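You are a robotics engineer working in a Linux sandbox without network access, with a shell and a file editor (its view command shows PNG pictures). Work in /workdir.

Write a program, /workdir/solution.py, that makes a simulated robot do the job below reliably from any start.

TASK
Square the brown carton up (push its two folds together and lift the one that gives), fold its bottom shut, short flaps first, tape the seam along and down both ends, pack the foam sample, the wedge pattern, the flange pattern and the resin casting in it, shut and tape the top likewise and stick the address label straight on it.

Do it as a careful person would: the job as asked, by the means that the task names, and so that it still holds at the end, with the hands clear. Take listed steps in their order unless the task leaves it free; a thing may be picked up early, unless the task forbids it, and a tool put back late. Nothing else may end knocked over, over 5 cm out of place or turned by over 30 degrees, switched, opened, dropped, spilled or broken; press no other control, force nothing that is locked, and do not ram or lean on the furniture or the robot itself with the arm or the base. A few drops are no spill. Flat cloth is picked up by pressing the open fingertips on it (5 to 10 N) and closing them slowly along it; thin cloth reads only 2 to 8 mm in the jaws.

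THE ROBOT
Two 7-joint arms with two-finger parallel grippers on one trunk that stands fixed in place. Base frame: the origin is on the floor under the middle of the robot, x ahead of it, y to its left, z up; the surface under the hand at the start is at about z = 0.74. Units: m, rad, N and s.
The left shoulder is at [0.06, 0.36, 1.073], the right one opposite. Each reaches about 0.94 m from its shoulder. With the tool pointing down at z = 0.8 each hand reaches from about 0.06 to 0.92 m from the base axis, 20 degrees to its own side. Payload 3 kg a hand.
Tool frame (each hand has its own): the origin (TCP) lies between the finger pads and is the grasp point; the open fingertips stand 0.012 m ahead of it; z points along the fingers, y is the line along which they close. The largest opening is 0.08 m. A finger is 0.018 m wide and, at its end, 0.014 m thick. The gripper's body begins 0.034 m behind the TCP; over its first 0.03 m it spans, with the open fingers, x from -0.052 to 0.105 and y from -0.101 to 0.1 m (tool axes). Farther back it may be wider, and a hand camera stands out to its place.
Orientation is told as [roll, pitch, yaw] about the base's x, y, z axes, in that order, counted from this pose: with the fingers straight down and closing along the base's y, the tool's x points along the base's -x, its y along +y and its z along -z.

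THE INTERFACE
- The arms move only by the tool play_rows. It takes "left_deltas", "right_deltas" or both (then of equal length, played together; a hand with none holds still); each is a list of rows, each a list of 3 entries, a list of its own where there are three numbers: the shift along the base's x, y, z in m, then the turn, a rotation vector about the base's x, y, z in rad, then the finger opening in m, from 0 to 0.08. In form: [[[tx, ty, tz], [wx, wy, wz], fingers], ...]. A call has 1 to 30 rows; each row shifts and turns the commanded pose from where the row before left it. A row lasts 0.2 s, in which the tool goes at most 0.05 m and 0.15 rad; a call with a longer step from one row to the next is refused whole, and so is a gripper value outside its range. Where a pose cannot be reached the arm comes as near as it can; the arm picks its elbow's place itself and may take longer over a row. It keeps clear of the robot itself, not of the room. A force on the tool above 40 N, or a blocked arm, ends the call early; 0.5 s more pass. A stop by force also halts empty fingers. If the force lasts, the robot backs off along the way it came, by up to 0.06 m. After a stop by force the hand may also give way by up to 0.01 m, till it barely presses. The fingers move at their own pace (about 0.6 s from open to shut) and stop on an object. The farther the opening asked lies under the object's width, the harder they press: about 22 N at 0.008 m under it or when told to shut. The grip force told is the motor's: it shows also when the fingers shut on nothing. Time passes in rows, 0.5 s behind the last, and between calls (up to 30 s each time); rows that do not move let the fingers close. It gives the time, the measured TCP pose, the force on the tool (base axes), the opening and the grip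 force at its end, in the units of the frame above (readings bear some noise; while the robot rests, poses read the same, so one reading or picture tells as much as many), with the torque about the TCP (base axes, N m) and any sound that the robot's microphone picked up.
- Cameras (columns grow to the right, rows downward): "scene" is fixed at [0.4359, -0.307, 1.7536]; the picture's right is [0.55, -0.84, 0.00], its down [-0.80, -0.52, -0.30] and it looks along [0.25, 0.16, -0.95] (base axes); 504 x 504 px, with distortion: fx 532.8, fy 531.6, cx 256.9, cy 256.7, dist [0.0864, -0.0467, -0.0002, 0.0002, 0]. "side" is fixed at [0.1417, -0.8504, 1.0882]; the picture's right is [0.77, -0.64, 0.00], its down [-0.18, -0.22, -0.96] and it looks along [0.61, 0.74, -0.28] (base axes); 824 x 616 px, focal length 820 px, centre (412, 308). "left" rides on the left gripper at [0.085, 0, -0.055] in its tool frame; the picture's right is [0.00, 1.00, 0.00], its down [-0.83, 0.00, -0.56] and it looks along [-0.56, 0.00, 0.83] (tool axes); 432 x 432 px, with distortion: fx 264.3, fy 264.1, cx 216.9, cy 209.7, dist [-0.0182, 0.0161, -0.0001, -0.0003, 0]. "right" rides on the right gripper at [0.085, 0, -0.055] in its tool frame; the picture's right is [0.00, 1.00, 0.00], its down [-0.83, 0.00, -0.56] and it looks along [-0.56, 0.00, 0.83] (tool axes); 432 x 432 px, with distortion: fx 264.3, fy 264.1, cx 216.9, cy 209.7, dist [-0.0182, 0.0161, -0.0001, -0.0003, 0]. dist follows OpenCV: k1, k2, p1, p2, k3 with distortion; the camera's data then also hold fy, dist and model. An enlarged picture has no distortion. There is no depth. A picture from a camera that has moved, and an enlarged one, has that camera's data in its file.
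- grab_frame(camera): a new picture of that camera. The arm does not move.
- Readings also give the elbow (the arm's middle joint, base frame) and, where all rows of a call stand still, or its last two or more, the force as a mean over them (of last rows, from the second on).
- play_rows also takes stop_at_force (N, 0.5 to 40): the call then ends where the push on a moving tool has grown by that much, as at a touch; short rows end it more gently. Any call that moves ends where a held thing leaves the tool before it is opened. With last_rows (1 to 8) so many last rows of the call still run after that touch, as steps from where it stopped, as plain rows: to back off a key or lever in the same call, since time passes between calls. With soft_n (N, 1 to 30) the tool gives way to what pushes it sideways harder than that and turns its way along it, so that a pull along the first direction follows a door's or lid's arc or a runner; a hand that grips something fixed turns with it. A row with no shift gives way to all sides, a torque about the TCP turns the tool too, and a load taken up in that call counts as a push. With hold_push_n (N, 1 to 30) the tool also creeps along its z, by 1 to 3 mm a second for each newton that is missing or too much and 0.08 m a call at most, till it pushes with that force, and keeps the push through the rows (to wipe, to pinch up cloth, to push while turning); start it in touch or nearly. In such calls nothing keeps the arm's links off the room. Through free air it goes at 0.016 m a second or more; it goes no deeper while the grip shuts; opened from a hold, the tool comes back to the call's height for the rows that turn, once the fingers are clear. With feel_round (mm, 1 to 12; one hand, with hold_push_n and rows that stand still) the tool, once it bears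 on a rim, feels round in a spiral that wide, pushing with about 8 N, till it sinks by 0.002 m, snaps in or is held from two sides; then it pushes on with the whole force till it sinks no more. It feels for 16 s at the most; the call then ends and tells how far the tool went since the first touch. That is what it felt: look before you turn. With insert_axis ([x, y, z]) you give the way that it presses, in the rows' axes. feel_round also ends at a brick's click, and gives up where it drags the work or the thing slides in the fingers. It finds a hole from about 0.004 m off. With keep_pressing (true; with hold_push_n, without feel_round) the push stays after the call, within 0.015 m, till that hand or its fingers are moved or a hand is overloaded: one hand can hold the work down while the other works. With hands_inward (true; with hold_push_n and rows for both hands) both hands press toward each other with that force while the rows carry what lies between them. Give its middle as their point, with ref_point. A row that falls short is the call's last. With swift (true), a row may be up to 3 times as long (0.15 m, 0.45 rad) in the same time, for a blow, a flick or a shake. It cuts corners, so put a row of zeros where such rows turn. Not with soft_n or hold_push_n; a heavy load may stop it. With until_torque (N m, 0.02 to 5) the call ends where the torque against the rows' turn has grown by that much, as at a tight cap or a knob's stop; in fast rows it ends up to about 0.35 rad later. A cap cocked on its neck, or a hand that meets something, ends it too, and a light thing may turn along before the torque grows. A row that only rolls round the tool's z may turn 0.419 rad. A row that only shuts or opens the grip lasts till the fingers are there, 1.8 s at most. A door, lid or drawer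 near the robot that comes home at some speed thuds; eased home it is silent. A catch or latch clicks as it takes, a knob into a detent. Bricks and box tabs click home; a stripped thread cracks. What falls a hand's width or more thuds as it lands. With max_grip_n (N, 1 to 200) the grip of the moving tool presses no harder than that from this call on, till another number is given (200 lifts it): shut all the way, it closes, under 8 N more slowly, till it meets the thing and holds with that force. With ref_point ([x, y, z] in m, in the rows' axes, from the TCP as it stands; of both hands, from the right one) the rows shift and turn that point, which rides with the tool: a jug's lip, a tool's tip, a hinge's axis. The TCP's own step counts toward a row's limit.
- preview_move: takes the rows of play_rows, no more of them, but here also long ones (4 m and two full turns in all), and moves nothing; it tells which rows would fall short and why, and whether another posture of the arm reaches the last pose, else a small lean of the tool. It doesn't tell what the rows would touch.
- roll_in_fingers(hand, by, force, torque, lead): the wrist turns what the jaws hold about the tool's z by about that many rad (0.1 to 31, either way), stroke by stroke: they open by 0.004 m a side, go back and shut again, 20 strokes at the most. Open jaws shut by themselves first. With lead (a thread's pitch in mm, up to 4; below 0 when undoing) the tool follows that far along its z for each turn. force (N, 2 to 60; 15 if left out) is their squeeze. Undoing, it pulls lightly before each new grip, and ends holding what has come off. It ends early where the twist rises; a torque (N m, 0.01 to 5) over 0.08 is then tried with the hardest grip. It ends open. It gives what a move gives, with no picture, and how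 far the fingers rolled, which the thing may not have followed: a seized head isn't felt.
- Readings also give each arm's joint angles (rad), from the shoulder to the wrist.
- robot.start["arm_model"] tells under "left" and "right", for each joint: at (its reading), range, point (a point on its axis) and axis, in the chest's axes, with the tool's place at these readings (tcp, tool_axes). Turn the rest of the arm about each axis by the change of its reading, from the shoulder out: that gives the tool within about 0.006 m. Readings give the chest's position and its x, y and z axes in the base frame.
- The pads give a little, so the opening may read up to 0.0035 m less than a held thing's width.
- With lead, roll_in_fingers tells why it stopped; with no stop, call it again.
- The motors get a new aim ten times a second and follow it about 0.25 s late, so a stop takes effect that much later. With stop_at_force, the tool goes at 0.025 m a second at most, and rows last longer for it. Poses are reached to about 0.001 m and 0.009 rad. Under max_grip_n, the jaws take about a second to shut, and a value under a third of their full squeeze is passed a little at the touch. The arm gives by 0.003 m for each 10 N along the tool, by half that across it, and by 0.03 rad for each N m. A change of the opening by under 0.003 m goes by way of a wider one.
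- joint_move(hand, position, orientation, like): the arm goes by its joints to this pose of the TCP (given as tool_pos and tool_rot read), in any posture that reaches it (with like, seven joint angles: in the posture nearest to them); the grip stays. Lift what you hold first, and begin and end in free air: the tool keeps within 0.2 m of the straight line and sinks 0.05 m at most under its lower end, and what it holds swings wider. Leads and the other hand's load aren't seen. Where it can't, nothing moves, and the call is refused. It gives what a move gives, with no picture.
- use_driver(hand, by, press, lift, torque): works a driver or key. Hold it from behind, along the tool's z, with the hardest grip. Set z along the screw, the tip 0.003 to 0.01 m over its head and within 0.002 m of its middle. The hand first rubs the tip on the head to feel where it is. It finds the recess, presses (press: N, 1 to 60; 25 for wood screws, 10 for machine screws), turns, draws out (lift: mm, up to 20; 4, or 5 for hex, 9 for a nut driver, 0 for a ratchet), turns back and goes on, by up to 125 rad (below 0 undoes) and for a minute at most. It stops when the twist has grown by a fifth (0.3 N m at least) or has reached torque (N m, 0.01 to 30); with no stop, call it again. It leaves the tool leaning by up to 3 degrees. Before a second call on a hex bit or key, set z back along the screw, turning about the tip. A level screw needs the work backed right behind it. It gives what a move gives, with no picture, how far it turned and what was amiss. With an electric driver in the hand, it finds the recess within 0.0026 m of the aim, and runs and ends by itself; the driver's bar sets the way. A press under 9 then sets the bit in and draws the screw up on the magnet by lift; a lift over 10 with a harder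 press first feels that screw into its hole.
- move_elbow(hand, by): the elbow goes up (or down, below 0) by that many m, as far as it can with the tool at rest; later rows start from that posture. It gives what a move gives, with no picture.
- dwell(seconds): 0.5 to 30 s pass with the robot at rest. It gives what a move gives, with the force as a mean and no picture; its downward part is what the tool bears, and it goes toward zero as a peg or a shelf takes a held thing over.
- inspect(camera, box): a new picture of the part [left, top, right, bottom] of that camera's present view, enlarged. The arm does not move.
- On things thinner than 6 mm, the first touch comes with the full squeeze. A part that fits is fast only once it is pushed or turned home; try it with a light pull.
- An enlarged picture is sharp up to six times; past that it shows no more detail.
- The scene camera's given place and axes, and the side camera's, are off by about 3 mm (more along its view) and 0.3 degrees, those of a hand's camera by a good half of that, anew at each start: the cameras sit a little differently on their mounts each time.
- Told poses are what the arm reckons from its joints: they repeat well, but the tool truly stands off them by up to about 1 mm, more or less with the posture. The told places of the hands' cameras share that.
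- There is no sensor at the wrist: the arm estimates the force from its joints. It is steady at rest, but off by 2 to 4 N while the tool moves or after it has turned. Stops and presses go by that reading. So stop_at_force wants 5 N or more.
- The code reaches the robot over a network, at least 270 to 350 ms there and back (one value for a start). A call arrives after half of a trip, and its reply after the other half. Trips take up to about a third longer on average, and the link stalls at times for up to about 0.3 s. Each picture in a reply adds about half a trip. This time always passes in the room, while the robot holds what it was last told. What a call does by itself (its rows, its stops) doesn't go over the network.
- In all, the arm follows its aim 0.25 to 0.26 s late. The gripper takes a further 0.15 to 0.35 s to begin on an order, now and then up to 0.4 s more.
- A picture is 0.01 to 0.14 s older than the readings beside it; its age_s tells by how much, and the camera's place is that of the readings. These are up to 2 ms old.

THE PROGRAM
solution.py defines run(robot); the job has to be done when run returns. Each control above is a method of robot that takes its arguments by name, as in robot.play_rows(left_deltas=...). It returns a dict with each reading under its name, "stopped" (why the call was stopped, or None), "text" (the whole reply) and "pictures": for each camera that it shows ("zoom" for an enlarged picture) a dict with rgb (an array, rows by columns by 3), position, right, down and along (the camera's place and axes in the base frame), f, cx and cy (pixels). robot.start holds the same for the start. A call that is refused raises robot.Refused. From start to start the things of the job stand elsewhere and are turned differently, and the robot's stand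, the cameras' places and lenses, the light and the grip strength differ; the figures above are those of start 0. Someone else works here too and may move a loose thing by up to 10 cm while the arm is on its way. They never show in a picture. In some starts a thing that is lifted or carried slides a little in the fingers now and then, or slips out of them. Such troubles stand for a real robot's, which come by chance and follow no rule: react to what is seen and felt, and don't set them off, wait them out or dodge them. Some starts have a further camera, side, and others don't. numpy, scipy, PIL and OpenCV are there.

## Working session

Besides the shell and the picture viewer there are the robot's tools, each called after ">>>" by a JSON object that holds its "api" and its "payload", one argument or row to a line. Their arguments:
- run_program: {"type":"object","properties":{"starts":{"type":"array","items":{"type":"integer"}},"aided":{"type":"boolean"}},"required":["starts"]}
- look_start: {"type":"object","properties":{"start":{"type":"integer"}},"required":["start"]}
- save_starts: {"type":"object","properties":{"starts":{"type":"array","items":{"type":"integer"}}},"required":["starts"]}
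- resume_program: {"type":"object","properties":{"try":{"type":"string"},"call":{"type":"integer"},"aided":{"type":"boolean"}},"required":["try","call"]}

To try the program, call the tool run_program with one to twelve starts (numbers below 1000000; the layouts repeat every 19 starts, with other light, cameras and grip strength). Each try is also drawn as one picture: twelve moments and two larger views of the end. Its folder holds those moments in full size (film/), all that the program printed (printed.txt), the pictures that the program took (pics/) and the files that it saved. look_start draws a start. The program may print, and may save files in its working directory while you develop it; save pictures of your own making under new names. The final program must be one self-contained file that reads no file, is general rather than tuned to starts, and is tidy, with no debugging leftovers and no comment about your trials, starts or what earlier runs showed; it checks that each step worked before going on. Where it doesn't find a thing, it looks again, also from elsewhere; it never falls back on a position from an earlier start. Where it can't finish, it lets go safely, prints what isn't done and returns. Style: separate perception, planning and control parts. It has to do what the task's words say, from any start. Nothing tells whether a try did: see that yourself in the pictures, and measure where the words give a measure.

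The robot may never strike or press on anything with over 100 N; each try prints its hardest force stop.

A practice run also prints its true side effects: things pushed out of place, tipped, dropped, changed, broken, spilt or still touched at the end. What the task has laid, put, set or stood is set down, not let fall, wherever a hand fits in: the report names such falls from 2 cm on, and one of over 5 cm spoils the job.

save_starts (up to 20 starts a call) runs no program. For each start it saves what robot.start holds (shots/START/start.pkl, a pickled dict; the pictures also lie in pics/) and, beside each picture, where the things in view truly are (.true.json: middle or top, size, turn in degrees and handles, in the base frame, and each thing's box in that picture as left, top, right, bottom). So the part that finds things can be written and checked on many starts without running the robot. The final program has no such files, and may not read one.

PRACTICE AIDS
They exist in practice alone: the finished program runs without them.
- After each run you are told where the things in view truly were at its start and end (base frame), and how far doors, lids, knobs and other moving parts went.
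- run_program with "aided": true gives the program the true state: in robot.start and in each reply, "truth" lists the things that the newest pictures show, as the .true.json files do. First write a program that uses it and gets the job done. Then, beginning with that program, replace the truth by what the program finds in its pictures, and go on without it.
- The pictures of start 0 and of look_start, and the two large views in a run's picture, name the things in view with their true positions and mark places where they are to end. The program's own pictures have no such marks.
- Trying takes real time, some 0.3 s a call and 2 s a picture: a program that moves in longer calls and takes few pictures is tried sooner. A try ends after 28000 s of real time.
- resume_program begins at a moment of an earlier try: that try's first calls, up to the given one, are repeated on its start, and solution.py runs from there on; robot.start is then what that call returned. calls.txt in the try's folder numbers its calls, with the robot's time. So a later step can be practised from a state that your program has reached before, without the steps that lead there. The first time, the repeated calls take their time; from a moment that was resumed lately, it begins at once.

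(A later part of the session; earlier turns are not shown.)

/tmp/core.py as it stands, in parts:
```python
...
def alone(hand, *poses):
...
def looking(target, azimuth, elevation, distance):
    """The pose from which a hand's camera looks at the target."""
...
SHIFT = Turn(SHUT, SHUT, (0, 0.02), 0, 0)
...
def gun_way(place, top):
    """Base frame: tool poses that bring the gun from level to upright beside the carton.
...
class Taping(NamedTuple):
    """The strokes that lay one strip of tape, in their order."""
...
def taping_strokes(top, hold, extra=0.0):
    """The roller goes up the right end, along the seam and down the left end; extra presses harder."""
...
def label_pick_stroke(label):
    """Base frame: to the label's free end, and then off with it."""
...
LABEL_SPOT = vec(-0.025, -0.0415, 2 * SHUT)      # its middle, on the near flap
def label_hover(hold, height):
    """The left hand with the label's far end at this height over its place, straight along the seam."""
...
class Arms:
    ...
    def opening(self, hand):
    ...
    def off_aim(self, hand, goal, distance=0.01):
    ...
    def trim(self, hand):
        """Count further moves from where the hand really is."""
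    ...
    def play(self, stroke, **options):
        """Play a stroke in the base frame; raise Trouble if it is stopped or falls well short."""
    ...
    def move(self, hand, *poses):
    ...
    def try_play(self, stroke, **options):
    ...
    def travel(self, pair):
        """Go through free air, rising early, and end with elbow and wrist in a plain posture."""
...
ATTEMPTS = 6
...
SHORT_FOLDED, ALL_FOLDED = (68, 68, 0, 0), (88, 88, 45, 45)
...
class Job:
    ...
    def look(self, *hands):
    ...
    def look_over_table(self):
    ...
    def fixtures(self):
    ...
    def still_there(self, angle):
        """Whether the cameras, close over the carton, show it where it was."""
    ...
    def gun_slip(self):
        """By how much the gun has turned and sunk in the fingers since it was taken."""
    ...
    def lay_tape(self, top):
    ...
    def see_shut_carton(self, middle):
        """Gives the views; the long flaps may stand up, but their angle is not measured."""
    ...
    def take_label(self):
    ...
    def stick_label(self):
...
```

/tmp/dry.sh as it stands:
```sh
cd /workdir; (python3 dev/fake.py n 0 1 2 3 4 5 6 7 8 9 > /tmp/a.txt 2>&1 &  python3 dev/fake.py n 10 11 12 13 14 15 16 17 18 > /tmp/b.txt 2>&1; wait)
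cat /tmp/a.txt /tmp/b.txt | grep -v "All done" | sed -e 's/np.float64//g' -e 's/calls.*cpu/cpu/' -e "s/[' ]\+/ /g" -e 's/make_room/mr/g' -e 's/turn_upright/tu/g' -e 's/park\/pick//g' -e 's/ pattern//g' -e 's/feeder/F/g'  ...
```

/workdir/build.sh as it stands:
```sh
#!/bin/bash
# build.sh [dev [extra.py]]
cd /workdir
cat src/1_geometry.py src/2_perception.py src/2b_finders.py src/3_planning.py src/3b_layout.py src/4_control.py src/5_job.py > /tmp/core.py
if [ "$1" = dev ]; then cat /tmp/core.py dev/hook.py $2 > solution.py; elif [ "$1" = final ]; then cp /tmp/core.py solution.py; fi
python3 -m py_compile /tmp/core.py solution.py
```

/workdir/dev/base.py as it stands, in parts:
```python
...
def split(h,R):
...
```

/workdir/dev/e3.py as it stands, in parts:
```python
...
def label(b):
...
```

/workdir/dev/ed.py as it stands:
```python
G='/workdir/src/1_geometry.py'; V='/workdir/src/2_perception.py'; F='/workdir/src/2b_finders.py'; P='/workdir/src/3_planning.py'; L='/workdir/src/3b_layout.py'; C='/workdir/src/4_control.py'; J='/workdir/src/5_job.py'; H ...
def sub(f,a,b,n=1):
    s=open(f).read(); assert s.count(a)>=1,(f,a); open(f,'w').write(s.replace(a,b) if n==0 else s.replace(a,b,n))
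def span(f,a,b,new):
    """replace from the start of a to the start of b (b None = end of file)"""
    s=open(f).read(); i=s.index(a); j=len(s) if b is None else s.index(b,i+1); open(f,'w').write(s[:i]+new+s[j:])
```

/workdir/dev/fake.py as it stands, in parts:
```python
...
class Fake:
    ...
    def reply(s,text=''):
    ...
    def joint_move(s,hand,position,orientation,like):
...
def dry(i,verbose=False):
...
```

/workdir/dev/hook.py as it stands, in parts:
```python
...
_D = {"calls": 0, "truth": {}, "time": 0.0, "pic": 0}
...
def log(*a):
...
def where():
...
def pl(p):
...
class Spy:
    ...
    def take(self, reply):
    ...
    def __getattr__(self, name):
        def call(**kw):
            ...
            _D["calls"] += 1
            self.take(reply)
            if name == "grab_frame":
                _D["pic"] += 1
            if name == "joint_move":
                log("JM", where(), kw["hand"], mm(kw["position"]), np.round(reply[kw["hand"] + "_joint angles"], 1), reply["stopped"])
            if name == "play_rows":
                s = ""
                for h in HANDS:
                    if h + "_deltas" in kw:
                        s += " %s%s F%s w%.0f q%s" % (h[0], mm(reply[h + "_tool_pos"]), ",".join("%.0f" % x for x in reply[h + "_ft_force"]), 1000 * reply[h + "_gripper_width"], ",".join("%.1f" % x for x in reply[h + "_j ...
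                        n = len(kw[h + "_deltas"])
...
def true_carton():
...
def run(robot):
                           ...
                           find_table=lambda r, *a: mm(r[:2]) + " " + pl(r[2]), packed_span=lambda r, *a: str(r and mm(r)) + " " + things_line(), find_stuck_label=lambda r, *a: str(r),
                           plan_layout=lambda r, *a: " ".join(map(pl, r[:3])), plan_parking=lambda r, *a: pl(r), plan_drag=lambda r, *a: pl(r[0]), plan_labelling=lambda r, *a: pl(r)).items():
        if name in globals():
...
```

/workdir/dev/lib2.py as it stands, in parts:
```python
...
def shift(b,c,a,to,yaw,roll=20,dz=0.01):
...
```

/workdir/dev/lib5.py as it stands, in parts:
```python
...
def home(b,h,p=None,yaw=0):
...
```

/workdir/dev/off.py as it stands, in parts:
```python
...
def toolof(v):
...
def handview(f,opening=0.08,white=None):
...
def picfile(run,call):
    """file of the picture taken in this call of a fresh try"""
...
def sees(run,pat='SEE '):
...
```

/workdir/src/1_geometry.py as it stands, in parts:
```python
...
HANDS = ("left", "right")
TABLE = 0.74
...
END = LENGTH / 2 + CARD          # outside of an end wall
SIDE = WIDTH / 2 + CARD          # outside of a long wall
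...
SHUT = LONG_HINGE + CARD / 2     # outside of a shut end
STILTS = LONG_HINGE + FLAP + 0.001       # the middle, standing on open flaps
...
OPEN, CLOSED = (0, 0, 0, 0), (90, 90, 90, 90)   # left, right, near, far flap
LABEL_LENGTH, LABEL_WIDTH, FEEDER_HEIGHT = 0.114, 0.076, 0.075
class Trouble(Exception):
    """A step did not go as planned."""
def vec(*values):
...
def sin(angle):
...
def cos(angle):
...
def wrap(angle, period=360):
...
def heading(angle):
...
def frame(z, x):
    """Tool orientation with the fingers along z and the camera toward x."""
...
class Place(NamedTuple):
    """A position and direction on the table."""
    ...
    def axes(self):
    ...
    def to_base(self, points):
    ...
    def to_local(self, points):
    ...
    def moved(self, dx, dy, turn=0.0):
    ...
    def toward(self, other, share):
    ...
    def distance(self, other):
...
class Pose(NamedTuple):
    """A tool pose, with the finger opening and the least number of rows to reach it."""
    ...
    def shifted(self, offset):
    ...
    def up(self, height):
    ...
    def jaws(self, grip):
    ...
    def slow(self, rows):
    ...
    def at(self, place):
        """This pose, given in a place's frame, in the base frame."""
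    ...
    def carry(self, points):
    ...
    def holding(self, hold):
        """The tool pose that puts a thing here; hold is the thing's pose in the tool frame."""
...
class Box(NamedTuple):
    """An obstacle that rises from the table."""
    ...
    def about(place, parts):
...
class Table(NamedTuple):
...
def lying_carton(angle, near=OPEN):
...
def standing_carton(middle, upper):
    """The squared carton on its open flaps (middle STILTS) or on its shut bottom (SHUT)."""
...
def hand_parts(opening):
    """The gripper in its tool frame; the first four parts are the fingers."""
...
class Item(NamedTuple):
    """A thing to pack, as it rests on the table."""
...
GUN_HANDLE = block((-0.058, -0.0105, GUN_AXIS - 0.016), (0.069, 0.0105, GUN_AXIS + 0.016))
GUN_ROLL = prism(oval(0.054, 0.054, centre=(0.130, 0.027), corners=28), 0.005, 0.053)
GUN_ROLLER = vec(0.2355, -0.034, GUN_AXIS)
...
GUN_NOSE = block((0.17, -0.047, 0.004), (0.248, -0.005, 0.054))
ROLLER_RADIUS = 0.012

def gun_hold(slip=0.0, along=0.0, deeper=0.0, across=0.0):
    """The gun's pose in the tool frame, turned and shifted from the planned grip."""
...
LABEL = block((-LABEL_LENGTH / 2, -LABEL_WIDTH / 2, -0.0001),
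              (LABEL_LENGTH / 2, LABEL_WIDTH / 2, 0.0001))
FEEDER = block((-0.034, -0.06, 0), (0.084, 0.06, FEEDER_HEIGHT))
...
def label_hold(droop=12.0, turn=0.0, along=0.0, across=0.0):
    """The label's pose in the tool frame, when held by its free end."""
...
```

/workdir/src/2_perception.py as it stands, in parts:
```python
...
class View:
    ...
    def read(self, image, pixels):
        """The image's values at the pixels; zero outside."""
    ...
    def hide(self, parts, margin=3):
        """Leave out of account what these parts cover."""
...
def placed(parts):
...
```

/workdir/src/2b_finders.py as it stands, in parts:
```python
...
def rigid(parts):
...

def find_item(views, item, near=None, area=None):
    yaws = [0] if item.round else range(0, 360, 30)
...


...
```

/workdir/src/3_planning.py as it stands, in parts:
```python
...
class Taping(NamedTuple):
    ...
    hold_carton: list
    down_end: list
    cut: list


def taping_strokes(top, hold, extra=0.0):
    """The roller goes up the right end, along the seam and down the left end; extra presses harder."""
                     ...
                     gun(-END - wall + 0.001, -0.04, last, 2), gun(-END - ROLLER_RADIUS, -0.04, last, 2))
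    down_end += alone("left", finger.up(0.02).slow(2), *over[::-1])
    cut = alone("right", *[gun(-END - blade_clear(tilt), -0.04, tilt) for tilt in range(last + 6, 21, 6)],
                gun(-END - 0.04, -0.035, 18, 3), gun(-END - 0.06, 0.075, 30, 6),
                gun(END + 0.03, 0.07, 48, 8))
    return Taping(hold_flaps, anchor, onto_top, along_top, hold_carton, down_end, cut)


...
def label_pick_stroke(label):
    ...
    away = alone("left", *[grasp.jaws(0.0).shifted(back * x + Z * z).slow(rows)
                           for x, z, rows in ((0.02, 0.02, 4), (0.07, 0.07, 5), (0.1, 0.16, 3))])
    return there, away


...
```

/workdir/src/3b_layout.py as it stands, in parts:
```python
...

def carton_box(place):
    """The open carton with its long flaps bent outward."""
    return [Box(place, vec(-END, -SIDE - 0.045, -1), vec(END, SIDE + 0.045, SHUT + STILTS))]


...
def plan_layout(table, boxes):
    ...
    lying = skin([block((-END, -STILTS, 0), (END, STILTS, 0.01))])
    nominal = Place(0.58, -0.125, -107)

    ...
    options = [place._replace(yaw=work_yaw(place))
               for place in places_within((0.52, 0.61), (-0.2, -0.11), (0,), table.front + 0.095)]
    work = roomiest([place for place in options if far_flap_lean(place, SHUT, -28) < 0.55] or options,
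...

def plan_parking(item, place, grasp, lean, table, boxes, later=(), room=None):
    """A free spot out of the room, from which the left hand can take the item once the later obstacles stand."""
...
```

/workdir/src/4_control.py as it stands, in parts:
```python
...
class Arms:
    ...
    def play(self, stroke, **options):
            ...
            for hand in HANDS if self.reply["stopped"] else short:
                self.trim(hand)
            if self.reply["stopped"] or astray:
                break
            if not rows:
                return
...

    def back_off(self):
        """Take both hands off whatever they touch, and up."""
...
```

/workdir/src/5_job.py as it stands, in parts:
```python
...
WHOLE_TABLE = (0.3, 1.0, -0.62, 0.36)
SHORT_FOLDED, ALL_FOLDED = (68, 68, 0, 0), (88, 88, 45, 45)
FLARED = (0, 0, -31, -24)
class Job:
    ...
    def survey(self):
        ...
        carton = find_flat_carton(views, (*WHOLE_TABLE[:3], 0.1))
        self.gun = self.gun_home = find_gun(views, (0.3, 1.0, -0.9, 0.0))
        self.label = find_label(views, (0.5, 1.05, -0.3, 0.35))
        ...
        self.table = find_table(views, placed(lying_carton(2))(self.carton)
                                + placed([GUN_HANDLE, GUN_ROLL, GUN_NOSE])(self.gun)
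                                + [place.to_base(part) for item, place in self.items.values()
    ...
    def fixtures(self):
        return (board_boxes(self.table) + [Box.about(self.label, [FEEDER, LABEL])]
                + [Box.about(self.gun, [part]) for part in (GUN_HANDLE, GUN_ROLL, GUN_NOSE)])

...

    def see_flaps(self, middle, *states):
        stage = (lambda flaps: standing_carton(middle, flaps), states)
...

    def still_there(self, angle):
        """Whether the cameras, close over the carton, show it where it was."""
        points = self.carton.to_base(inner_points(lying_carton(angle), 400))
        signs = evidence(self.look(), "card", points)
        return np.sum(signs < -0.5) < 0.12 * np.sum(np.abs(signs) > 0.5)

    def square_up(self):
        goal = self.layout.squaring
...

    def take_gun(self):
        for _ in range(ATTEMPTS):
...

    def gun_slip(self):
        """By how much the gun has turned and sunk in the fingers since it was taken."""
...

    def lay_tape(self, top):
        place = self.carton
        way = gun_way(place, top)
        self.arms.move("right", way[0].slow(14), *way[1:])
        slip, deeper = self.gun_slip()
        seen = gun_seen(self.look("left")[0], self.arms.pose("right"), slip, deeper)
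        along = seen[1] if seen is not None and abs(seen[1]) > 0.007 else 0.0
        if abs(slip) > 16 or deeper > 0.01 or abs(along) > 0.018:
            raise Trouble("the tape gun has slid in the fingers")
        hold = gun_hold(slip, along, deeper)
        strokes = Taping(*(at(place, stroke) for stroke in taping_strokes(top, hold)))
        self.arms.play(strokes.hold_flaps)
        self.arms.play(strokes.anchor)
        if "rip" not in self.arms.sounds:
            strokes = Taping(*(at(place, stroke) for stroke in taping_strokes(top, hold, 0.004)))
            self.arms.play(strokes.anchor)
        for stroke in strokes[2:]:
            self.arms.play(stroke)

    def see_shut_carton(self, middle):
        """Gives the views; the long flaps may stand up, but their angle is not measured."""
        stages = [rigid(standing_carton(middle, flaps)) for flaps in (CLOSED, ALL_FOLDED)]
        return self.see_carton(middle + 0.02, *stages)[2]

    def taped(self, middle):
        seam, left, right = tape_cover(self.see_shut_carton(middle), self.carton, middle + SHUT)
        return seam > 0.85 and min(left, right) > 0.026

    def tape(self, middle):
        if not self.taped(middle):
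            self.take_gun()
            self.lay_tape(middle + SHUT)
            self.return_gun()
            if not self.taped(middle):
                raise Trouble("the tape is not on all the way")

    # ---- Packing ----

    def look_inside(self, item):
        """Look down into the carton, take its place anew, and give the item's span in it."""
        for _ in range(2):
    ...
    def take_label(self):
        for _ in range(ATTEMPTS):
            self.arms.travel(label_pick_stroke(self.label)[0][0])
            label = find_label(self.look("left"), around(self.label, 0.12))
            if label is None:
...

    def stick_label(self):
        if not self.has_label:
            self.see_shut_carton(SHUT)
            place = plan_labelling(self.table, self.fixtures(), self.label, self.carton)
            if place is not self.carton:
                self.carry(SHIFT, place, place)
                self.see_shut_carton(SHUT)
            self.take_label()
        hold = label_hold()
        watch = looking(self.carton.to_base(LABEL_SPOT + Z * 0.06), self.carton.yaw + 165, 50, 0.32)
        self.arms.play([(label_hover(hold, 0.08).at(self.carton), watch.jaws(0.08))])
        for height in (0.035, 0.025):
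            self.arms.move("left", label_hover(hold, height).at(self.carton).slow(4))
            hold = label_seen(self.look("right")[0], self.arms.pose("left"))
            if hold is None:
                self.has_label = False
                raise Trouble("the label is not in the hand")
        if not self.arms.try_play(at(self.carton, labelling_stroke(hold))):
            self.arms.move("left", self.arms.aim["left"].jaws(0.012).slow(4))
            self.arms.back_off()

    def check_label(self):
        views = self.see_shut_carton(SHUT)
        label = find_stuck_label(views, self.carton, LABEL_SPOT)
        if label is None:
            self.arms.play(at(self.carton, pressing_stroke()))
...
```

```bash
cd /workdir && cat > /tmp/e.py <<'E'
exec(open('dev/ed.py').read())
sub(L,'places_within((0.52, 0.61), (-0.2, -0.11), (0,)','places_within((0.565, 0.611), (-0.135, -0.1), (0,)')
sub(L,'nominal = Place(0.58, -0.125, -107)','nominal = Place(0.58, -0.12, -107)')
sub(C,'''                self.trim(hand)
            if self.reply["stopped"] or astray:''','''                self.trim(hand)
                if self.reply[f"{hand}_grip_force"] < 3 and self.opening(hand) > self.aim[hand].grip + 0.004:
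                    self.aim[hand] = self.aim[hand].jaws(min(self.opening(hand), 0.08))
            if self.reply["stopped"] or astray:''')
sub(C,'''    def back_off(self):''','''    def raise_elbow(self, hand):
        self.reply = self.robot.move_elbow(hand=hand, by=0.15)

    def back_off(self):''')
# taping strokes: hand over separately, and ways out
sub(P,'''    down_end: list
    cut: list
''','''    down_end: list
    let_carton_go: list
    cut: list
    leave: list
''')
sub(P,'''    down_end += alone("left", finger.up(0.02).slow(2), *over[::-1])
''','')
sub(P,'''                gun(-END - 0.04, -0.035, 18, 3), gun(-END - 0.06, 0.075, 30, 6),
                gun(END + 0.03, 0.07, 48, 8))
    return Taping(hold_flaps, anchor, onto_top, along_top, hold_carton, down_end, cut)
''','''                gun(-END - 0.04, -0.035, 18, 3), gun(-END - 0.06, 0.075, 30, 6))
    return Taping(hold_flaps, anchor, onto_top, along_top, hold_carton, down_end,
                  alone("left", *over[:2][::-1]), cut, alone("right", gun(END + 0.03, 0.07, 48, 8)))


def gun_escape(place, top, tool):
    """Base frame: tool poses that take the roller off the carton from wherever it is, and up."""
    x, _, z = place.to_local(tool.carry(gun_hold().carry(GUN_ROLLER)))
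    off = tool.shifted(place.axes @ X * np.sign(x) * 0.035 * (z < top + 0.004))
    return [off.slow(4), off.up(max(top + 0.07 - z, 0.0)).slow(6)]
''')
span(J,'    def lay_tape','    def see_shut_carton','''    def lay_tape(self, top):
        place = self.carton
        way = gun_way(place, top)
        self.arms.move("right", way[0].slow(14), *way[1:])
        slip, deeper = self.gun_slip()
        views = self.look("left")
        seen = gun_seen(views[0], self.arms.pose("right"), slip, deeper)
        along = seen[1] if seen is not None and abs(seen[1]) > 0.007 else 0.0
        if abs(slip) > 16 or deeper > 0.01 or abs(along) > 0.018:
            raise Trouble("the tape gun has slid in the fingers")
        if not shows_carton(views, place, standing_carton(top - SHUT, CLOSED)):
            raise Trouble("the carton has been moved")
        strokes, harder = (Taping(*(at(place, stroke) for stroke in
                                    taping_strokes(top, gun_hold(slip, along, deeper), extra)))
                           for extra in (0.0, 0.004))
        try:
            self.arms.play(strokes.hold_flaps)
            self.arms.play(strokes.anchor)
            if "rip" not in self.arms.sounds:
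                strokes = harder
                self.arms.play(strokes.anchor)
            self.arms.play(strokes.onto_top)
            self.arms.play(strokes.along_top)
            self.arms.raise_elbow("left")
            self.arms.try_play(strokes.hold_carton)
            self.arms.play(strokes.down_end)
            self.lift_left_hand(top, strokes.let_carton_go)
            self.arms.play(strokes.cut + strokes.leave)
        except Trouble:
            self.lift_left_hand(top, strokes.let_carton_go)
            self.arms.try_play(alone("right", *gun_escape(place, top, self.arms.aim["right"])) + strokes.leave)
            raise

    def lift_left_hand(self, top, stroke):
        pose = self.arms.aim["left"]
        if self.arms.off_aim("left", stroke[-1][0], 0.05):
            rise = max(TABLE + top + 0.13 - pose.p[2], 0.0)
            self.arms.try_play(alone("left", pose.up(rise / 6).slow(2), pose.up(rise)) + stroke)

''')
sub(F,'''def find_item(''','''def shows_carton(views, place, panels):
    """Whether the views show card where the panels should be, as far as they see them."""
    signs = evidence(views, "card", place.to_base(inner_points(panels, 400)))
    return np.sum(signs < -0.5) <= 0.12 * np.sum(np.abs(signs) > 0.5)


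def find_item(''')
span(J,'    def still_there','    def square_up','''    def still_there(self, angle):
        return shows_carton(self.look(), self.carton, lying_carton(angle))

''')
# gun grasp with a room check
sub(L,'''def plan_parking(''','''def plan_gun_shift(gun, home, boxes):
    """Base frame: poses that slide the gun by its handle toward its home, from where the usual grip has no room."""
    handle = Item("red", [GUN_HANDLE], 0.0, 0.045)
    grasp = plan_grasp(handle, gun, boxes, ("right",), (0, 18, -18, 34, -34), (0, 12, -12, 22, -22), (0, 1, -1))
    ends = [gun.moved(dx, dy, turn) for dx in (-0.08, -0.04, 0, 0.04) for dy in (-0.08, -0.04, 0, 0.04)
            for turn in (0, 20, -20, 40, -40)]
    body = skin([GUN_HANDLE, GUN_ROLL, GUN_NOSE], 0.02)

    def worth(end):
        return (min(gun_room(end, boxes), hand_room("right", grasp.held.at(end), boxes),
                    clearance(end.to_base(body), boxes), 0.02)
                - 0.03 * end.distance(home) - 0.00005 * abs(wrap(end.yaw - home.yaw)))

    end, start = max(ends, key=worth), grasp.pose.at(gun)
    return end, [start.up(0.15), start.up(0.04), start.slow(5), start.jaws(0.0).slow(5),
                 *[grasp.held.at(gun.toward(end, share)).jaws(0.0) for share in np.linspace(0.1, 1, 10)],
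                 grasp.held.at(end).slow(4), grasp.held.at(end).up(0.15).slow(5)]


def gun_grasp(gun):
    return Pose(gun.origin, gun.axes, 0.05).holding(gun_hold())


def gun_room(gun, boxes):
    return hand_room("right", gun_grasp(gun), boxes)


def plan_parking(''')
span(J,'    def take_gun','    def gun_slip','''    def see_gun(self, boxes):
        """Look at the gun from over its last place, or else seek it all over the table."""
        above = gun_grasp(self.gun).shifted(-0.03 * heading(self.gun.yaw)).up(0.2).jaws(0.08)
        gun = None
        if hand_room("right", above, boxes) > 0.02:
            self.arms.travel((None, above))
            gun = find_gun(self.look("right"), around(self.gun, 0.13))
        if gun is None:
            self.arms.travel((None, looking(vec(0.66, -0.58, TABLE), 0, 72, 0.55).jaws(0.08)))
            gun = find_gun(self.look("right"), GUN_AREA) or find_gun(self.look_over_table(), GUN_AREA)
        if gun is None:
            raise Trouble("can't see the tape gun")
        moved, self.gun = gun.distance(self.gun) > 0.03 or abs(wrap(gun.yaw - self.gun.yaw)) > 15, gun
        return moved

    def take_gun(self):
        boxes = board_boxes(self.table) + carton_box(self.carton, 0.0)
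        for _ in range(ATTEMPTS):
            if self.see_gun(boxes):
                continue
            if gun_room(self.gun, boxes) < 0.006:
                self.gun, poses = plan_gun_shift(self.gun, self.gun_home, boxes)
                self.arms.move("right", *poses)
                continue
            grasp = gun_grasp(self.gun)
            self.arms.move("right", grasp.shifted(-0.02 * heading(self.gun.yaw)).up(0.08).jaws(0.08))
            if handle_at(self.look("right"), self.gun) < 0.3:
                continue
            self.arms.move("right", grasp.up(0.045).slow(2), grasp.slow(5), grasp.jaws(0.0).slow(5))
            if 0.016 < self.arms.opening("right") < 0.028:
                self.handle = handle_seen(self.look("right")[0], self.arms.pose("right"))
                if self.handle is not None:
                    self.arms.move("right", grasp.jaws(0.0).up(0.03).slow(4), grasp.jaws(0.0).up(0.1).slow(3))
                    return
            self.arms.move("right", grasp.slow(3), grasp.up(0.1))
        raise Trouble("can't get hold of the tape gun")

''')
sub(J,"SHORT_FOLDED, ALL","GUN_AREA = (0.3, 1.0, -0.95, 0.0)\nSHORT_FOLDED, ALL")
sub(J,"find_gun(views, (0.3, 1.0, -0.9, 0.0))","find_gun(views, GUN_AREA)")
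sub(L,'''def carton_box(place):
    """The open carton with its long flaps bent outward."""
    return [Box(place, vec(-END, -SIDE - 0.045, -1), vec(END, SIDE + 0.045, SHUT + STILTS))]''','''def carton_box(place, flare=0.045):
    """The standing carton, with its long flaps bent outward by so much."""
    return [Box(place, vec(-END, -SIDE - flare, -1), vec(END, SIDE + flare, SHUT + STILTS))]''')
# label
sub(J,'''            self.arms.travel(label_pick_stroke(self.label)[0][0])
''','''            self.arms.play(label_pick_stroke(self.label)[0][:1])
''')
sub(P,'((0.02, 0.02, 4), (0.07, 0.07, 5), (0.1, 0.16, 3))','((0.02, 0.02, 4), (0.06, 0.07, 5), (0.07, 0.16, 3))')
span(J,'    def stick_label','        if not self.arms.try_play(at(self.carton, labelling','''    def stick_label(self):
        self.see_shut_carton(SHUT)
        if not self.has_label:
            place = plan_labelling(self.table, self.fixtures(), self.label, self.carton)
            if place is not self.carton:
                self.carry(SHIFT, place, place)
                self.see_shut_carton(SHUT)
            self.take_label()
        hold = label_hold()
        watch = looking(self.carton.to_base(LABEL_SPOT + Z * 0.06), self.carton.yaw + 165, 50, 0.32)
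        self.arms.play([(label_hover(hold, 0.08).at(self.carton), watch.jaws(0.08))])
        for height in (0.05, 0.03, 0.025):
            self.arms.move("left", label_hover(hold, height).at(self.carton).slow(4))
            views = self.look("right")
            hold = label_seen(views[0], self.arms.pose("left"))
            if hold is None:
                self.has_label = False
                raise Trouble("the label is not in the hand")
            views[0].hide([self.arms.pose("left").carry(hold.carry(LABEL))])
            found = locate(views, "card", *rigid(standing_carton(SHUT, CLOSED)), self.carton)
            if found is None:
                raise Trouble("the carton has been moved")
            if found.place.distance(self.carton) > 0.005 or abs(wrap(found.place.yaw - self.carton.yaw)) > 2:
                self.carton = found.place
''')
sub(H,'''            self.take(reply)
            if name == "grab_frame":''','''            self.take(reply)
            tc = true_carton()
            if tc and _D.get("tc") and (tc[0].distance(_D["tc"]) > 0.006 or abs(wrap(tc[0].yaw - _D["tc"].yaw, 180)) > 2.5) and not re.search("carry|square_up", where()):
                log("MOVED", where(), pl(_D["tc"]), "->", pl(tc[0]))
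                _D["tc"] = None
            if tc and (not _D.get("tc") or re.search("carry|square_up", where())):
                _D["tc"] = tc[0]
            if name == "move_elbow":
                log("ELBOW", np.round(reply["left_elbow"], 2))
            if name == "grab_frame":''')
sub(H,'plan_labelling=lambda','plan_gun_shift=lambda r, *a: pl(r[0]), shows_carton=lambda r, *a: None if r else "False", plan_labelling=lambda')
E
python3 /tmp/e.py && ./build.sh && cat /tmp/dry.sh && cat > /tmp/b.py <<'E'
exec(open('dev/off.py').read())
r='044_start3'
for c,top in((101,STILTS+SHUT),):
    v=handview(picfile(r,c)); R=toolof(handview(picfile(r,c-1))); v.hide([R.carry(p) for p in hand_parts(.02)])
    l=[x for x in sees(r) if x[0]<c][-1]; P=standing_carton(top-SHUT,CLOSED)
    for d in (0,.01,.02,.04):
      s=evidence([v],'card',l[1].moved(d,d).to_base(inner_points(P,400))); print(d,(s<-.5).sum(),(abs(s)>.5).sum())
for c in (270,272):
    v=handview(picfile(r,c)); v.hide([Pose(vec(.545,-.083,.932),Place(0,0,-100).axes@frame(X*cos(20)-Z*sin(20),Y)).carry(p) for p in hand_parts(0)])
    print(locate([v],'card',*rigid(standing_carton(SHUT,CLOSED)),Place(.575,-.149,-100)))
E
python3 /tmp/b.py | sed 's/np.float64//g'
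```

```text
cd /workdir; (python3 dev/fake.py n 0 1 2 3 4 5 6 7 8 9 > /tmp/a.txt 2>&1 &  python3 dev/fake.py n 10 11 12 13 14 15 16 17 18 > /tmp/b.txt 2>&1; wait)
cat /tmp/a.txt /tmp/b.txt | grep -v "All done" | sed -e 's/np.float64//g' -e 's/calls.*cpu/cpu/' -e "s/[' ]\+/ /g" -e 's/make_room/mr/g' -e 's/turn_upright/tu/g' -e 's/park\/pick//g' -e 's/ pattern//g' -e 's/feeder/F/g' -e 's/0\.\([0-9]\{3\}\)/\1/g' | cut -c1-320
0 40 369
0.01 72 378
0.02 90 380
0.04 141 387
Found(place=Place(x=(0.58616238909769), y=(-0.1557070104051595), yaw=(-107.09775184178584)), state=array([], dtype=float64), score=(0.6994535519125683))
Found(place=Place(x=(0.5861257406256131), y=(-0.1556472470540701), yaw=(-107.11041997919759)), state=array([], dtype=float64), score=(0.7049180327868853))
```

```bash
cd /workdir && cat > /tmp/e.py <<'E'
exec(open('dev/ed.py').read())
sub(J,'''        if not shows_carton(views, place, standing_carton(top - SHUT, CLOSED)):
            raise Trouble("the carton has been moved")
''','''        self.follow_carton(views, lambda flaps: standing_carton(top - SHUT, flaps), [ALL_FOLDED, CLOSED])
        place = self.carton
''')
sub(J,'''        place = self.carton
        way = gun_way(place, top)
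''','''        way = gun_way(self.carton, top)
''')
sub(J,'''        self.follow_carton(views, lambda flaps''','''        views[0].hide([self.arms.pose("right").carry(gun_hold().carry(part)) for part in GUN_PARTS], margin=6)
        self.follow_carton(views, lambda flaps''')
span(J,'''            found = locate(views, "card", *rigid(standing_carton(SHUT, CLOSED)), self.carton)''','        if not self.arms.try_play(at(self.carton, labelling','''            self.follow_carton(views, *rigid(standing_carton(SHUT, CLOSED)))
''')
sub(J,'''    def see_flaps(''','''    def follow_carton(self, views, shape, states):
        """Check in passing that the carton is where it was, and allow for a small shift."""
        found = locate(views, "card", shape, states, self.carton, least=0.5)
        if found is None:
            raise Trouble("the carton has been moved")
        if found.place.distance(self.carton) > 0.007 or abs(wrap(found.place.yaw - self.carton.yaw)) > 2.5:
            self.carton = found.place

    def see_flaps(''')
sub(G,'ROLLER_RADIUS = 0.012','GUN_PARTS = [GUN_HANDLE, GUN_ROLL, GUN_NOSE]\nROLLER_RADIUS = 0.012')
sub(J,'placed([GUN_HANDLE, GUN_ROLL, GUN_NOSE])','placed(GUN_PARTS)')
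sub(J,'for part in (GUN_HANDLE, GUN_ROLL, GUN_NOSE)]','for part in GUN_PARTS]')
sub(L,'skin([GUN_HANDLE, GUN_ROLL, GUN_NOSE], 0.02)','skin(GUN_PARTS, 0.02)')
E
python3 /tmp/e.py && ./build.sh && cat > /tmp/b.py <<'E'
exec(open('dev/off.py').read())
for r in ('044_start3','044_start1','044_start12','044_start5','043_start0','043_start1','043_start8'):
  for l in open(f'runs/{r}/log.txt'):
    if 'GUN_SEEN' in l:
      c=int(l.split()[0][1:])
      v=handview(picfile(r,c)); R=toolof(handview(picfile(r,c-1))); v.hide([R.carry(p) for p in hand_parts(.02)]); v.hide([R.carry(gun_hold().carry(p)) for p in GUN_PARTS],6)
      s=[x for x in sees(r) if x[0]<c][-1]; mid=STILTS if 'h1' in s[3] else SHUT
      f=locate([v],'card',lambda fl:standing_carton(mid,fl),[ALL_FOLDED,CLOSED],s[1],least=.1); print(r,c,f and (np.round(np.subtract(f.place,s[1]),3),np.round(f.state),round(f.score,2)))
E
python3 /tmp/b.py | sed 's/np.float64//g'; grep -n "Table(\|back" dev/fake.py
```

```text
044_start3 101 (array([ 0.002, -0.004, -0.516]), array([90., 84., 51., 89.]), (0.99))
044_start3 230 (array([ 0.001, -0.003,  0.496]), array([90., 88., 56., 88.]), (0.96))
044_start1 79 (array([-0.001,  0.   ,  0.002]), array([90., 88., 48., 88.]), (1.0))
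044_start12 99 (array([ 0.002, -0.002,  0.058]), array([88., 88., 49., 88.]), (0.98))
044_start12 134 (array([ 0.001, -0.001,  0.259]), array([88., 89., 56., 51.]), (0.98))
044_start12 166 (array([ 0.001, -0.002,  0.29 ]), array([88., 89., 56., 53.]), (0.99))
044_start5 86 (array([-0.002,  0.   ,  0.413]), array([90., 91., 57., 90.]), (0.98))
043_start0 103 (array([-0.   ,  0.   , -0.048]), array([88., 88., 47., 89.]), (0.99))
043_start0 141 (array([-0.   , -0.001, -0.008]), array([90., 91., 87., 87.]), (0.99))
043_start1 78 (array([-0.001,  0.   , -0.001]), array([88., 85., 45., 41.]), (1.0))
043_start1 116 (array([-0.   , -0.   , -0.097]), array([88., 81., 82., 83.]), (1.0))
043_start8 96 (array([-0.001, -0.006, -0.161]), array([90., 84., 56., 88.]), (0.97))
043_start8 133 (array([ 0.001, -0.005, -0.119]), array([90., 81., 85., 85.]), (0.98))
19:            f=f.f_back
64:      find_item=lambda v,item,near=None,area=None:Found(near or Place(*L['items'][[n for n in ITEMS if ITEMS[n] is item][0]]),(),1),find_table=lambda *a:Table(*L['table']),
```

```bash
cd /workdir && sed -i 's/found.place.distance(self.carton) > 0.007/found.place.distance(self.carton) > 0.009/' src/5_job.py && ./build.sh && sed -n 1,90p dev/fake.py | cut -c1-240
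```

```text
"""kinematic dry run: perception stubbed with the expected values"""
exec(open('/workdir/dev/off.py').read())
import tools, inspect
KIN=tools.KIN; LAY=pickle.load(open('/workdir/dev/layouts.pkl','rb'))
class Fake:
    class Refused(Exception): pass
    def __init__(s,i):
        st=tools.start(i); s.q={h:np.array(st[h+'_joint angles']) for h in HANDS}; s.t=0; s.notes={}; s.calls=0
        s.cmd={h:KIN[h].fk(s.q[h])[:2] for h in HANDS}; s.w={h:0.08 for h in HANDS}; s.hold={h:0 for h in HANDS}; s.start=s.reply(); s.poses=[]
    def reply(s,text=''):
        r={'stopped':None,'text':text+'heard: rip\n','time':s.t}
        for h in HANDS:
            p,R=s.cmd[h]; r[h+'_tool_pos']=p; r[h+'_tool_rot']=Rotation.from_matrix(R@DOWN).as_euler('xyz'); r[h+'_gripper_width']=max(s.w[h],s.hold[h]); r[h+'_joint angles']=s.q[h]; r[h+'_ft_force']=np.zeros(3)
        return r
    def where(s):
        f=sys._getframe(); n=[]
        while f:
            if isinstance(f.f_locals.get('self'),Job): n.append(f.f_code.co_name)
            f=f.f_back
        return '/'.join(x for x in n[::-1] if x not in('run','attempt','<lambda>'))
    def play_rows(s,**kw):
        s.calls+=1; w=s.where()
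        for h in HANDS:
            rows=kw.get(h+'_deltas')
            if not rows: continue
            n=len(rows); assert n<=30
            for k,(d,r,g) in enumerate(rows):
                assert np.linalg.norm(d)<=0.05 and np.linalg.norm(r)<=0.15 and 0<=g<=0.08,(w,d,r,g)
                p,R=s.cmd[h]; p=p+d; R=Rotation.from_rotvec(r).as_matrix()@R; s.cmd[h]=p,R; s.w[h]=g
                if KINEMATICS:
                    s.q[h],e,a=KIN[h].ik(p,R,s.q[h],it=25)
                    if e+0.2*a>0.004:
                        key=w+' '+h[0]; s.notes[key]=max(s.notes.get(key,(0,)),(round(e+0.2*a,3),s.calls,k,str(np.round(p,2)),str(np.round(s.q[h],1))))
                s.poses.append((w,h,Pose(p,R,g)))
        s.t+=n*0.2+0.85; return s.reply()
    def joint_move(s,hand,position,orientation,like):
        p=np.array(position); R=Rotation.from_euler('xyz',orientation).as_matrix()@DOWN
        s.q[hand],e,a=KIN[hand].ik(p,R,like,it=100); s.cmd[hand]=p,R; s.t+=4; s.notes['jm']=s.notes.get('jm',0)+1
        if e+0.2*a>0.004: s.notes['JM '+s.where()+hand]=e
        return s.reply()
def dry(i,verbose=False):
    L=LAY[i]; robot=Fake(i); G=globals(); W={'angle':2,'flaps':np.zeros(4),'stage':0,'taped':False}
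    class J(Job):
        def look(self,*hands): robot.t+=0.6*len(hands or HANDS); return [None]*len(hands or HANDS)
        def still_there(self,angle): self.look(); W['next']=sys._getframe(1).f_locals.get('lift') is not None; return True
        def see_carton(self,height,*stages):
            self.arms.travel(carton_view_poses(self.carton,height)); self.look(); w=robot.where(); k=W[w]=W.get(w,-1)+1
            if 'square_up' in w: return 0,vec(68 if W.get('next') else 2),None
            if 'stand_up' in w: return (1,vec(68),None) if k==0 else (0,vec(*OPEN),None)
            if 'fold' in w: return 0,vec(*[stages[0][1][j] for j in(0,1,3)][k%3]),None
            if 'turn_up' in w: return k,None,None
            if 'flare' in w: return 0,vec(*(OPEN,FLARED)[k]),None
            if 'taped' in w: return 0,None,k%2
            return 0,vec(*CLOSED),None
        def pick(self,name,plan):
            for h in HANDS: robot.hold[h]=self.items[name][0].width
            if verbose: print('  pick',name,vec(*self.items[name][1]))
            g=Job.pick(self,name,plan)
            if g is None or g.room<0.004: robot.notes['grasp '+name+robot.where()]=g and round(g.room,3)
            return g
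        def put_down(self,hand,pose): robot.notes['parked']=robot.notes.get('parked','')+hand[0]; Job.put_down(self,hand,pose)
        def take_gun(self): robot.hold['right']=0.022; Job.take_gun(self)
    G.update(find_flat_carton=lambda *a:Found(Place(*L['carton']),vec(2),1),find_gun=lambda *a:Place(L['gun'][0],L['gun'][1],wrap(L['gun'][2])),find_label=lambda *a:Place(*L['label']),
      find_item=lambda v,item,near=None,area=None:Found(near or Place(*L['items'][[n for n in ITEMS if ITEMS[n] is item][0]]),(),1),find_table=lambda *a:Table(*L['table']),
      handle_at=lambda *a:1,handle_seen=lambda *a:np.zeros(3),gun_seen=lambda *a:None,tape_cover=lambda v,*a:(v,.04,.04),locate=lambda v,c,s,st,near:Found(near,st[0],1),packed_span=lambda *a:(0,0.03) if 'stow' in robot.poses[-40][0] else No
      label_seen=lambda *a:label_hold(),find_stuck_label=lambda *a:vec(0,0,0))
    t0=time.process_time(); j=J(robot); j.run()
    gaps={}
    boxes=dict(zip(['board']*7+['feeder','gun','gun','gun'],[None]*11)); fx=j.fixtures(); groups={'board':fx[:7],'feeder':fx[7:8],'gun':fx[8:]}
    for w,h,P in robot.poses:
        pts=P.carry(hand_skin()[::2])
        if pts[:,2].min()>1.1: continue
        for n,b in groups.items():
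            if (n=='gun' and '_gun' in w) or (n=='gun' and 'lay_tape' in w) or(n=='feeder' and 'take_label' in w): continue
            c=clearance(pts,b)
            if c<0.01: k=n+':'+w.split('/')[0]+h[0]; gaps[k]=min(gaps.get(k,1),round(float(c),3))
    f=lambda p:'%.3f,%.3f,%d'%tuple(p)
    print(i,'t%.0f calls %d cpu %.0f'%(robot.t,robot.calls,time.process_time()-t0),'S',f(j.layout.squaring),'M',f(j.layout.turning),'W',f(j.layout.work),'L',f(j.carton),gaps,{k:v for k,v in robot.notes.items() if not isinstance(v,tuple)})
    for k,v in robot.notes.items():
        if isinstance(v,tuple): print('    ',k,*v)
    return j,robot
if __name__=='__main__':
    KINEMATICS=sys.argv[1]=='k'
    for i in map(int,sys.argv[2:]): dry(i)
```

```bash
cd /workdir && cat > /tmp/e.py <<'E'
exec(open('dev/ed.py').read())
K='/workdir/dev/fake.py'
sub(K,"return [None]*len(hands or HANDS)","return [type('V',(),{'hide':lambda *a,**k:0})()]*len(hands or HANDS)")
sub(K,"Table(*L['table'])","Table(*L['table'][:2],Place(0.755,-.377,-12) if i==5 else Place(XE[i]+0.46,-0.3,0))")
sub(K,"lambda v,c,s,st,near:","lambda v,c,s,st,near,**k:")
sub(K,"    def joint_move(","    def move_elbow(s,**k): return s.reply()\n    def joint_move(")
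sub(K,"groups={'board':fx[:7],'feeder':fx[7:8],'gun':fx[8:]}","groups={'board':fx[:-4],'feeder':fx[-4:-3],'gun':fx[-3:]}")
E
python3 /tmp/e.py && bash /tmp/dry.sh | cut -c1-230
```

```text
0 t663 cpu 10 S 560,-210,-92 M 555,-300,-97 W 565,-105,-107 L 560,-285,-100 { F:mrl : 006, F:stand_upl : 005} { parked : lll }
1 t613 cpu 8 S 510,-195,-99 M 545,-195,-97 W 580,-135,-107 L 580,-135,-107 { F:mrl : 007, F:tul : 008} { parked : ll }
2 t677 cpu 16 S 530,-240,-92 M 505,-285,-97 W 565,-105,-107 L 530,-300,-100 { F:mrl : 009, F:stand_upl : -008, F:tul : 001, F:stick_labell : 005} { parked : llll }
3 t654 cpu 14 S 605,-240,-92 M 560,-210,-97 W 565,-120,-107 L 560,-150,-100 { F:mrl : 0.0} { parked : llll , grasp foam samplemr/ : (-001)}
4 t640 cpu 14 S 605,-240,-92 M 575,-210,-97 W 580,-120,-107 L 575,-150,-100 {} { parked : lll }
5 t666 cpu 15 S 545,-285,-92 M 485,-300,-97 W 565,-105,-107 L 530,-270,-100 { F:stand_upl : -011, F:tul : -012, F:tapel : -009, F:stick_labell : -0.02} { parked : llll }
6 t648 cpu 15 S 500,-240,-92 M 500,-180,-97 W 565,-120,-107 L 515,-165,-100 { F:stand_upl : -004, F:tul : 005, F:stick_labell : 005} { parked : lll }
7 t621 cpu 12 S 605,-240,-92 M 560,-210,-97 W 580,-120,-107 L 580,-120,-107 {} { parked : ll }
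8 t628 cpu 11 S 610,-240,-92 M 605,-210,-97 W 605,-120,-107 L 605,-120,-107 {} { parked : lll }
9 t652 cpu 14 S 515,-240,-92 M 485,-270,-97 W 580,-120,-107 L 545,-255,-100 { F:mrl : -001, F:stand_upl : -011, F:tul : -008, F:tapel : -0.01, F:stick_labell : -014} { parked : lll , grasp foam samplemr/ : (-002)}
10 t636 cpu 10 S 610,-240,-92 M 605,-210,-97 W 605,-120,-107 L 605,-120,-107 { F:mrr : 008} { parked : lr }
11 t679 cpu 16 S 605,-240,-92 M 575,-210,-97 W 580,-120,-107 L 560,-255,-100 {} { parked : llll }
12 t677 cpu 15 S 605,-225,-92 M 545,-210,-97 W 565,-120,-107 L 530,-225,-100 { F:stand_upl : -001, F:tul : 0.0, F:stick_labell : 005} { parked : lll }
13 t672 cpu 16 S 575,-270,-92 M 505,-195,-97 W 565,-105,-107 L 530,-150,-100 { F:stand_upl : 001, F:stick_labell : 006} { parked : llll }
14 t677 cpu 11 S 610,-240,-92 M 605,-210,-97 W 605,-120,-107 L 610,-150,-100 {} { parked : llrl , grasp wedgemr/ : (0.0)}
15 t654 cpu 16 S 605,-225,-99 M 560,-225,-97 W 565,-120,-107 L 565,-120,-107 { F:stand_upl : -0.0, F:tul : 002} { parked : lllr }
16 t650 cpu 9 S 610,-240,-92 M 605,-210,-97 W 605,-120,-107 L 610,-180,-100 {} { parked : lll }
17 t645 cpu 12 S 545,-240,-92 M 485,-225,-97 W 580,-120,-107 L 515,-225,-100 { F:stand_upl : -011, F:tul : -008, F:tapel : 001, F:stick_labell : -0.01} { parked : lll }
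18 t604 cpu 10 S 560,-195,-99 M 560,-210,-97 W 565,-120,-107 L 565,-120,-107 {} { parked : l }
```

```bash
cd /workdir && cat > /tmp/e.py <<'E'
exec(open('dev/ed.py').read())
K='/workdir/dev/fake.py'
sub(J,"[Box.about(self.label, [FEEDER, LABEL])]","[Box.about(self.label, [part]) for part in (FEEDER, LABEL + Z * FEEDER_HEIGHT)]")
sub(K,"groups={'board':fx[:-4],'feeder':fx[-4:-3]","groups={'board':fx[:-5],'feeder':fx[-5:-3]")
E
python3 /tmp/e.py && ./build.sh && cat > /tmp/b.py <<'E'
import sys; sys.argv=['x']; __name__='m'
exec(open('dev/fake.py').read()); KINEMATICS=False
for i in (2,5,9,17):
    j,r=dry(i); print(np.round(j.label,3)); fx=j.fixtures()[-5:-3]; last=None
    for k,(w,h,P) in enumerate(r.poses):
        if h!='left' or 'take_label' in w: continue
        pts=P.carry(hand_skin()); c=clearance(pts,fx)
        if c<0.002:
            if last is None or k-last>6:
                m=np.argmin([clearance(p[None],fx) for p in pts[::3]]); print('   ',w,k,round(c,3),'tcp',P.p,'z',P.R[:,2].round(1),'part',hand_skin()[::3][m],'at',j.label.to_local(pts[::3][m]))
            last=k
E
python3 /tmp/b.py | sed 's/np.float64//g' | cut -c1-220
```

```text
All done.
2 t678 calls 181 cpu 16 S 0.530,-0.240,-92 M 0.505,-0.285,-97 W 0.565,-0.105,-107 L 0.530,-0.300,-100 {'feeder:make_rooml': 0.009, 'feeder:stand_upl': -0.008, 'feeder:turn_uprightl': 0.001, 'feeder:stick_labell': 0.005} 
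[ 0.729 -0.019 29.   ]
    stand_up/carry 632 -0.001 tcp [ 0.5892 -0.0404  0.8846] z [-0.6 -0.7 -0.5] part [ 0.026  0.101 -0.034] at [-0.0497  0.0335  0.0745]
    turn_upright/carry 1447 0.002 tcp [0.6069 0.0297 0.8845] z [-0.7 -0.6 -0.4] part [-0.0052  0.101  -0.034 ] at [-0.0119  0.0607  0.0766]
    stick_label/carry 3060 -0.001 tcp [0.6062 0.0299 0.8106] z [-0.2 -0.7 -0.6] part [ 0.026  0.101 -0.034] at [0.0172 0.0593 0.0725]
All done.
5 t662 calls 180 cpu 15 S 0.560,-0.285,-92 M 0.485,-0.285,-97 W 0.580,-0.120,-107 L 0.515,-0.255,-100 {'feeder:stand_upl': -0.011, 'feeder:turn_uprightl': -0.012, 'feeder:tapel': -0.012, 'feeder:stick_labell': -0.019} {'
[0.675 0.038 3.   ]
    stand_up/carry 584 -0.0 tcp [ 0.6162 -0.0408  0.8846] z [-0.6 -0.6 -0.5] part [ 0.026  0.101 -0.034] at [ 0.0192 -0.056   0.0745]
    turn_upright/carry 1394 -0.012 tcp [0.6314 0.0457 0.8845] z [-0.7 -0.6 -0.4] part [ 0.026  0.101 -0.034] at [0.0274 0.0298 0.0628]
    turn_upright/carry 1601 -0.012 tcp [ 0.5618 -0.0438  0.8184] z [ 0.1 -0.8 -0.5] part [ 0.108   0.018  -0.0683] at [-0.0475  0.0302  0.0551]
    tape/lay_tape 2688 -0.002 tcp [ 0.6073 -0.0307  0.8666] z [-0.2 -0.7 -0.6] part [ 0.108  0.006 -0.045] at [-0.03    0.0305  0.0728]
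    tape/lay_tape 2712 -0.015 tcp [ 0.6073 -0.0307  0.8491] z [-0.2 -0.7 -0.6] part [ 0.0985 -0.006  -0.045 ] at [-0.0434  0.0289  0.0626]
    stick_label/carry 2996 -0.002 tcp [0.6312 0.0475 0.8272] z [-0.2 -0.7 -0.6] part [0.009 0.039 0.001] at [-0.0049  0.0031  0.0797]
All done.
9 t652 calls 174 cpu 15 S 0.515,-0.240,-92 M 0.500,-0.270,-97 W 0.580,-0.120,-107 L 0.500,-0.225,-100 {'feeder:make_rooml': -0.001, 'feeder:stand_upl': -0.011, 'feeder:turn_uprightl': -0.008, 'feeder:tapel': -0.006, 'fee
[0.705 0.04  0.   ]
    make_room/park/pick/pick 150 -0.001 tcp [0.598  0.046  0.7654] z [ 0.2  0.  -1. ] part [ 0.0156  0.0654 -0.034 ] at [-0.0534  0.0264  0.0742]
    stand_up/carry 544 -0.0 tcp [ 0.605  -0.0349  0.8846] z [-0.6 -0.6 -0.5] part [ 0.026  0.101 -0.034] at [-0.0192 -0.0505  0.0745]
    turn_upright/carry 1349 -0.012 tcp [0.6314 0.0457 0.8845] z [-0.7 -0.6 -0.4] part [ 0.026  0.101 -0.034] at [-0.0042  0.0292  0.0628]
    turn_upright/carry 1555 -0.003 tcp [ 0.5855 -0.0114  0.8184] z [ 0.1 -0.8 -0.5] part [ 0.108  0.006 -0.045] at [-0.0587  0.0394  0.036 ]
    tape/lay_tape 2653 -0.002 tcp [ 0.6073 -0.0307  0.8666] z [-0.2 -0.7 -0.6] part [ 0.108  0.006 -0.045] at [-0.0616  0.0269  0.0728]
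    tape/lay_tape 2677 -0.007 tcp [ 0.6073 -0.0307  0.8491] z [-0.2 -0.7 -0.6] part [ 0.0985  0.018  -0.0567] at [-0.0493  0.0261  0.0701]
    stick_label/carry 2959 -0.002 tcp [0.6312 0.0475 0.8272] z [-0.2 -0.7 -0.6] part [0.009 0.039 0.001] at [-0.035   0.0009  0.0797]
All done.
17 t648 calls 172 cpu 13 S 0.545,-0.240,-92 M 0.485,-0.225,-97 W 0.580,-0.120,-107 L 0.515,-0.225,-100 {'feeder:stand_upl': -0.011, 'feeder:turn_uprightl': -0.008, 'feeder:stick_labell': -0.007} {'parked': 'lll'}
[ 0.723  0.022 16.   ]
    stand_up/carry 535 -0.001 tcp [ 0.6014 -0.0563  0.8846] z [-0.6 -0.7 -0.5] part [ 0.026  0.101 -0.034] at [-0.0542 -0.0372  0.0745]
    turn_upright/carry 1341 -0.009 tcp [0.6314 0.0457 0.8845] z [-0.7 -0.6 -0.4] part [ 0.026  0.101 -0.034] at [-0.0084  0.0515  0.0628]
    stick_label/carry 2943 -0.002 tcp [0.6312 0.0475 0.8272] z [-0.2 -0.7 -0.6] part [0.009 0.039 0.001] at [-0.0458  0.0328  0.0797]
```

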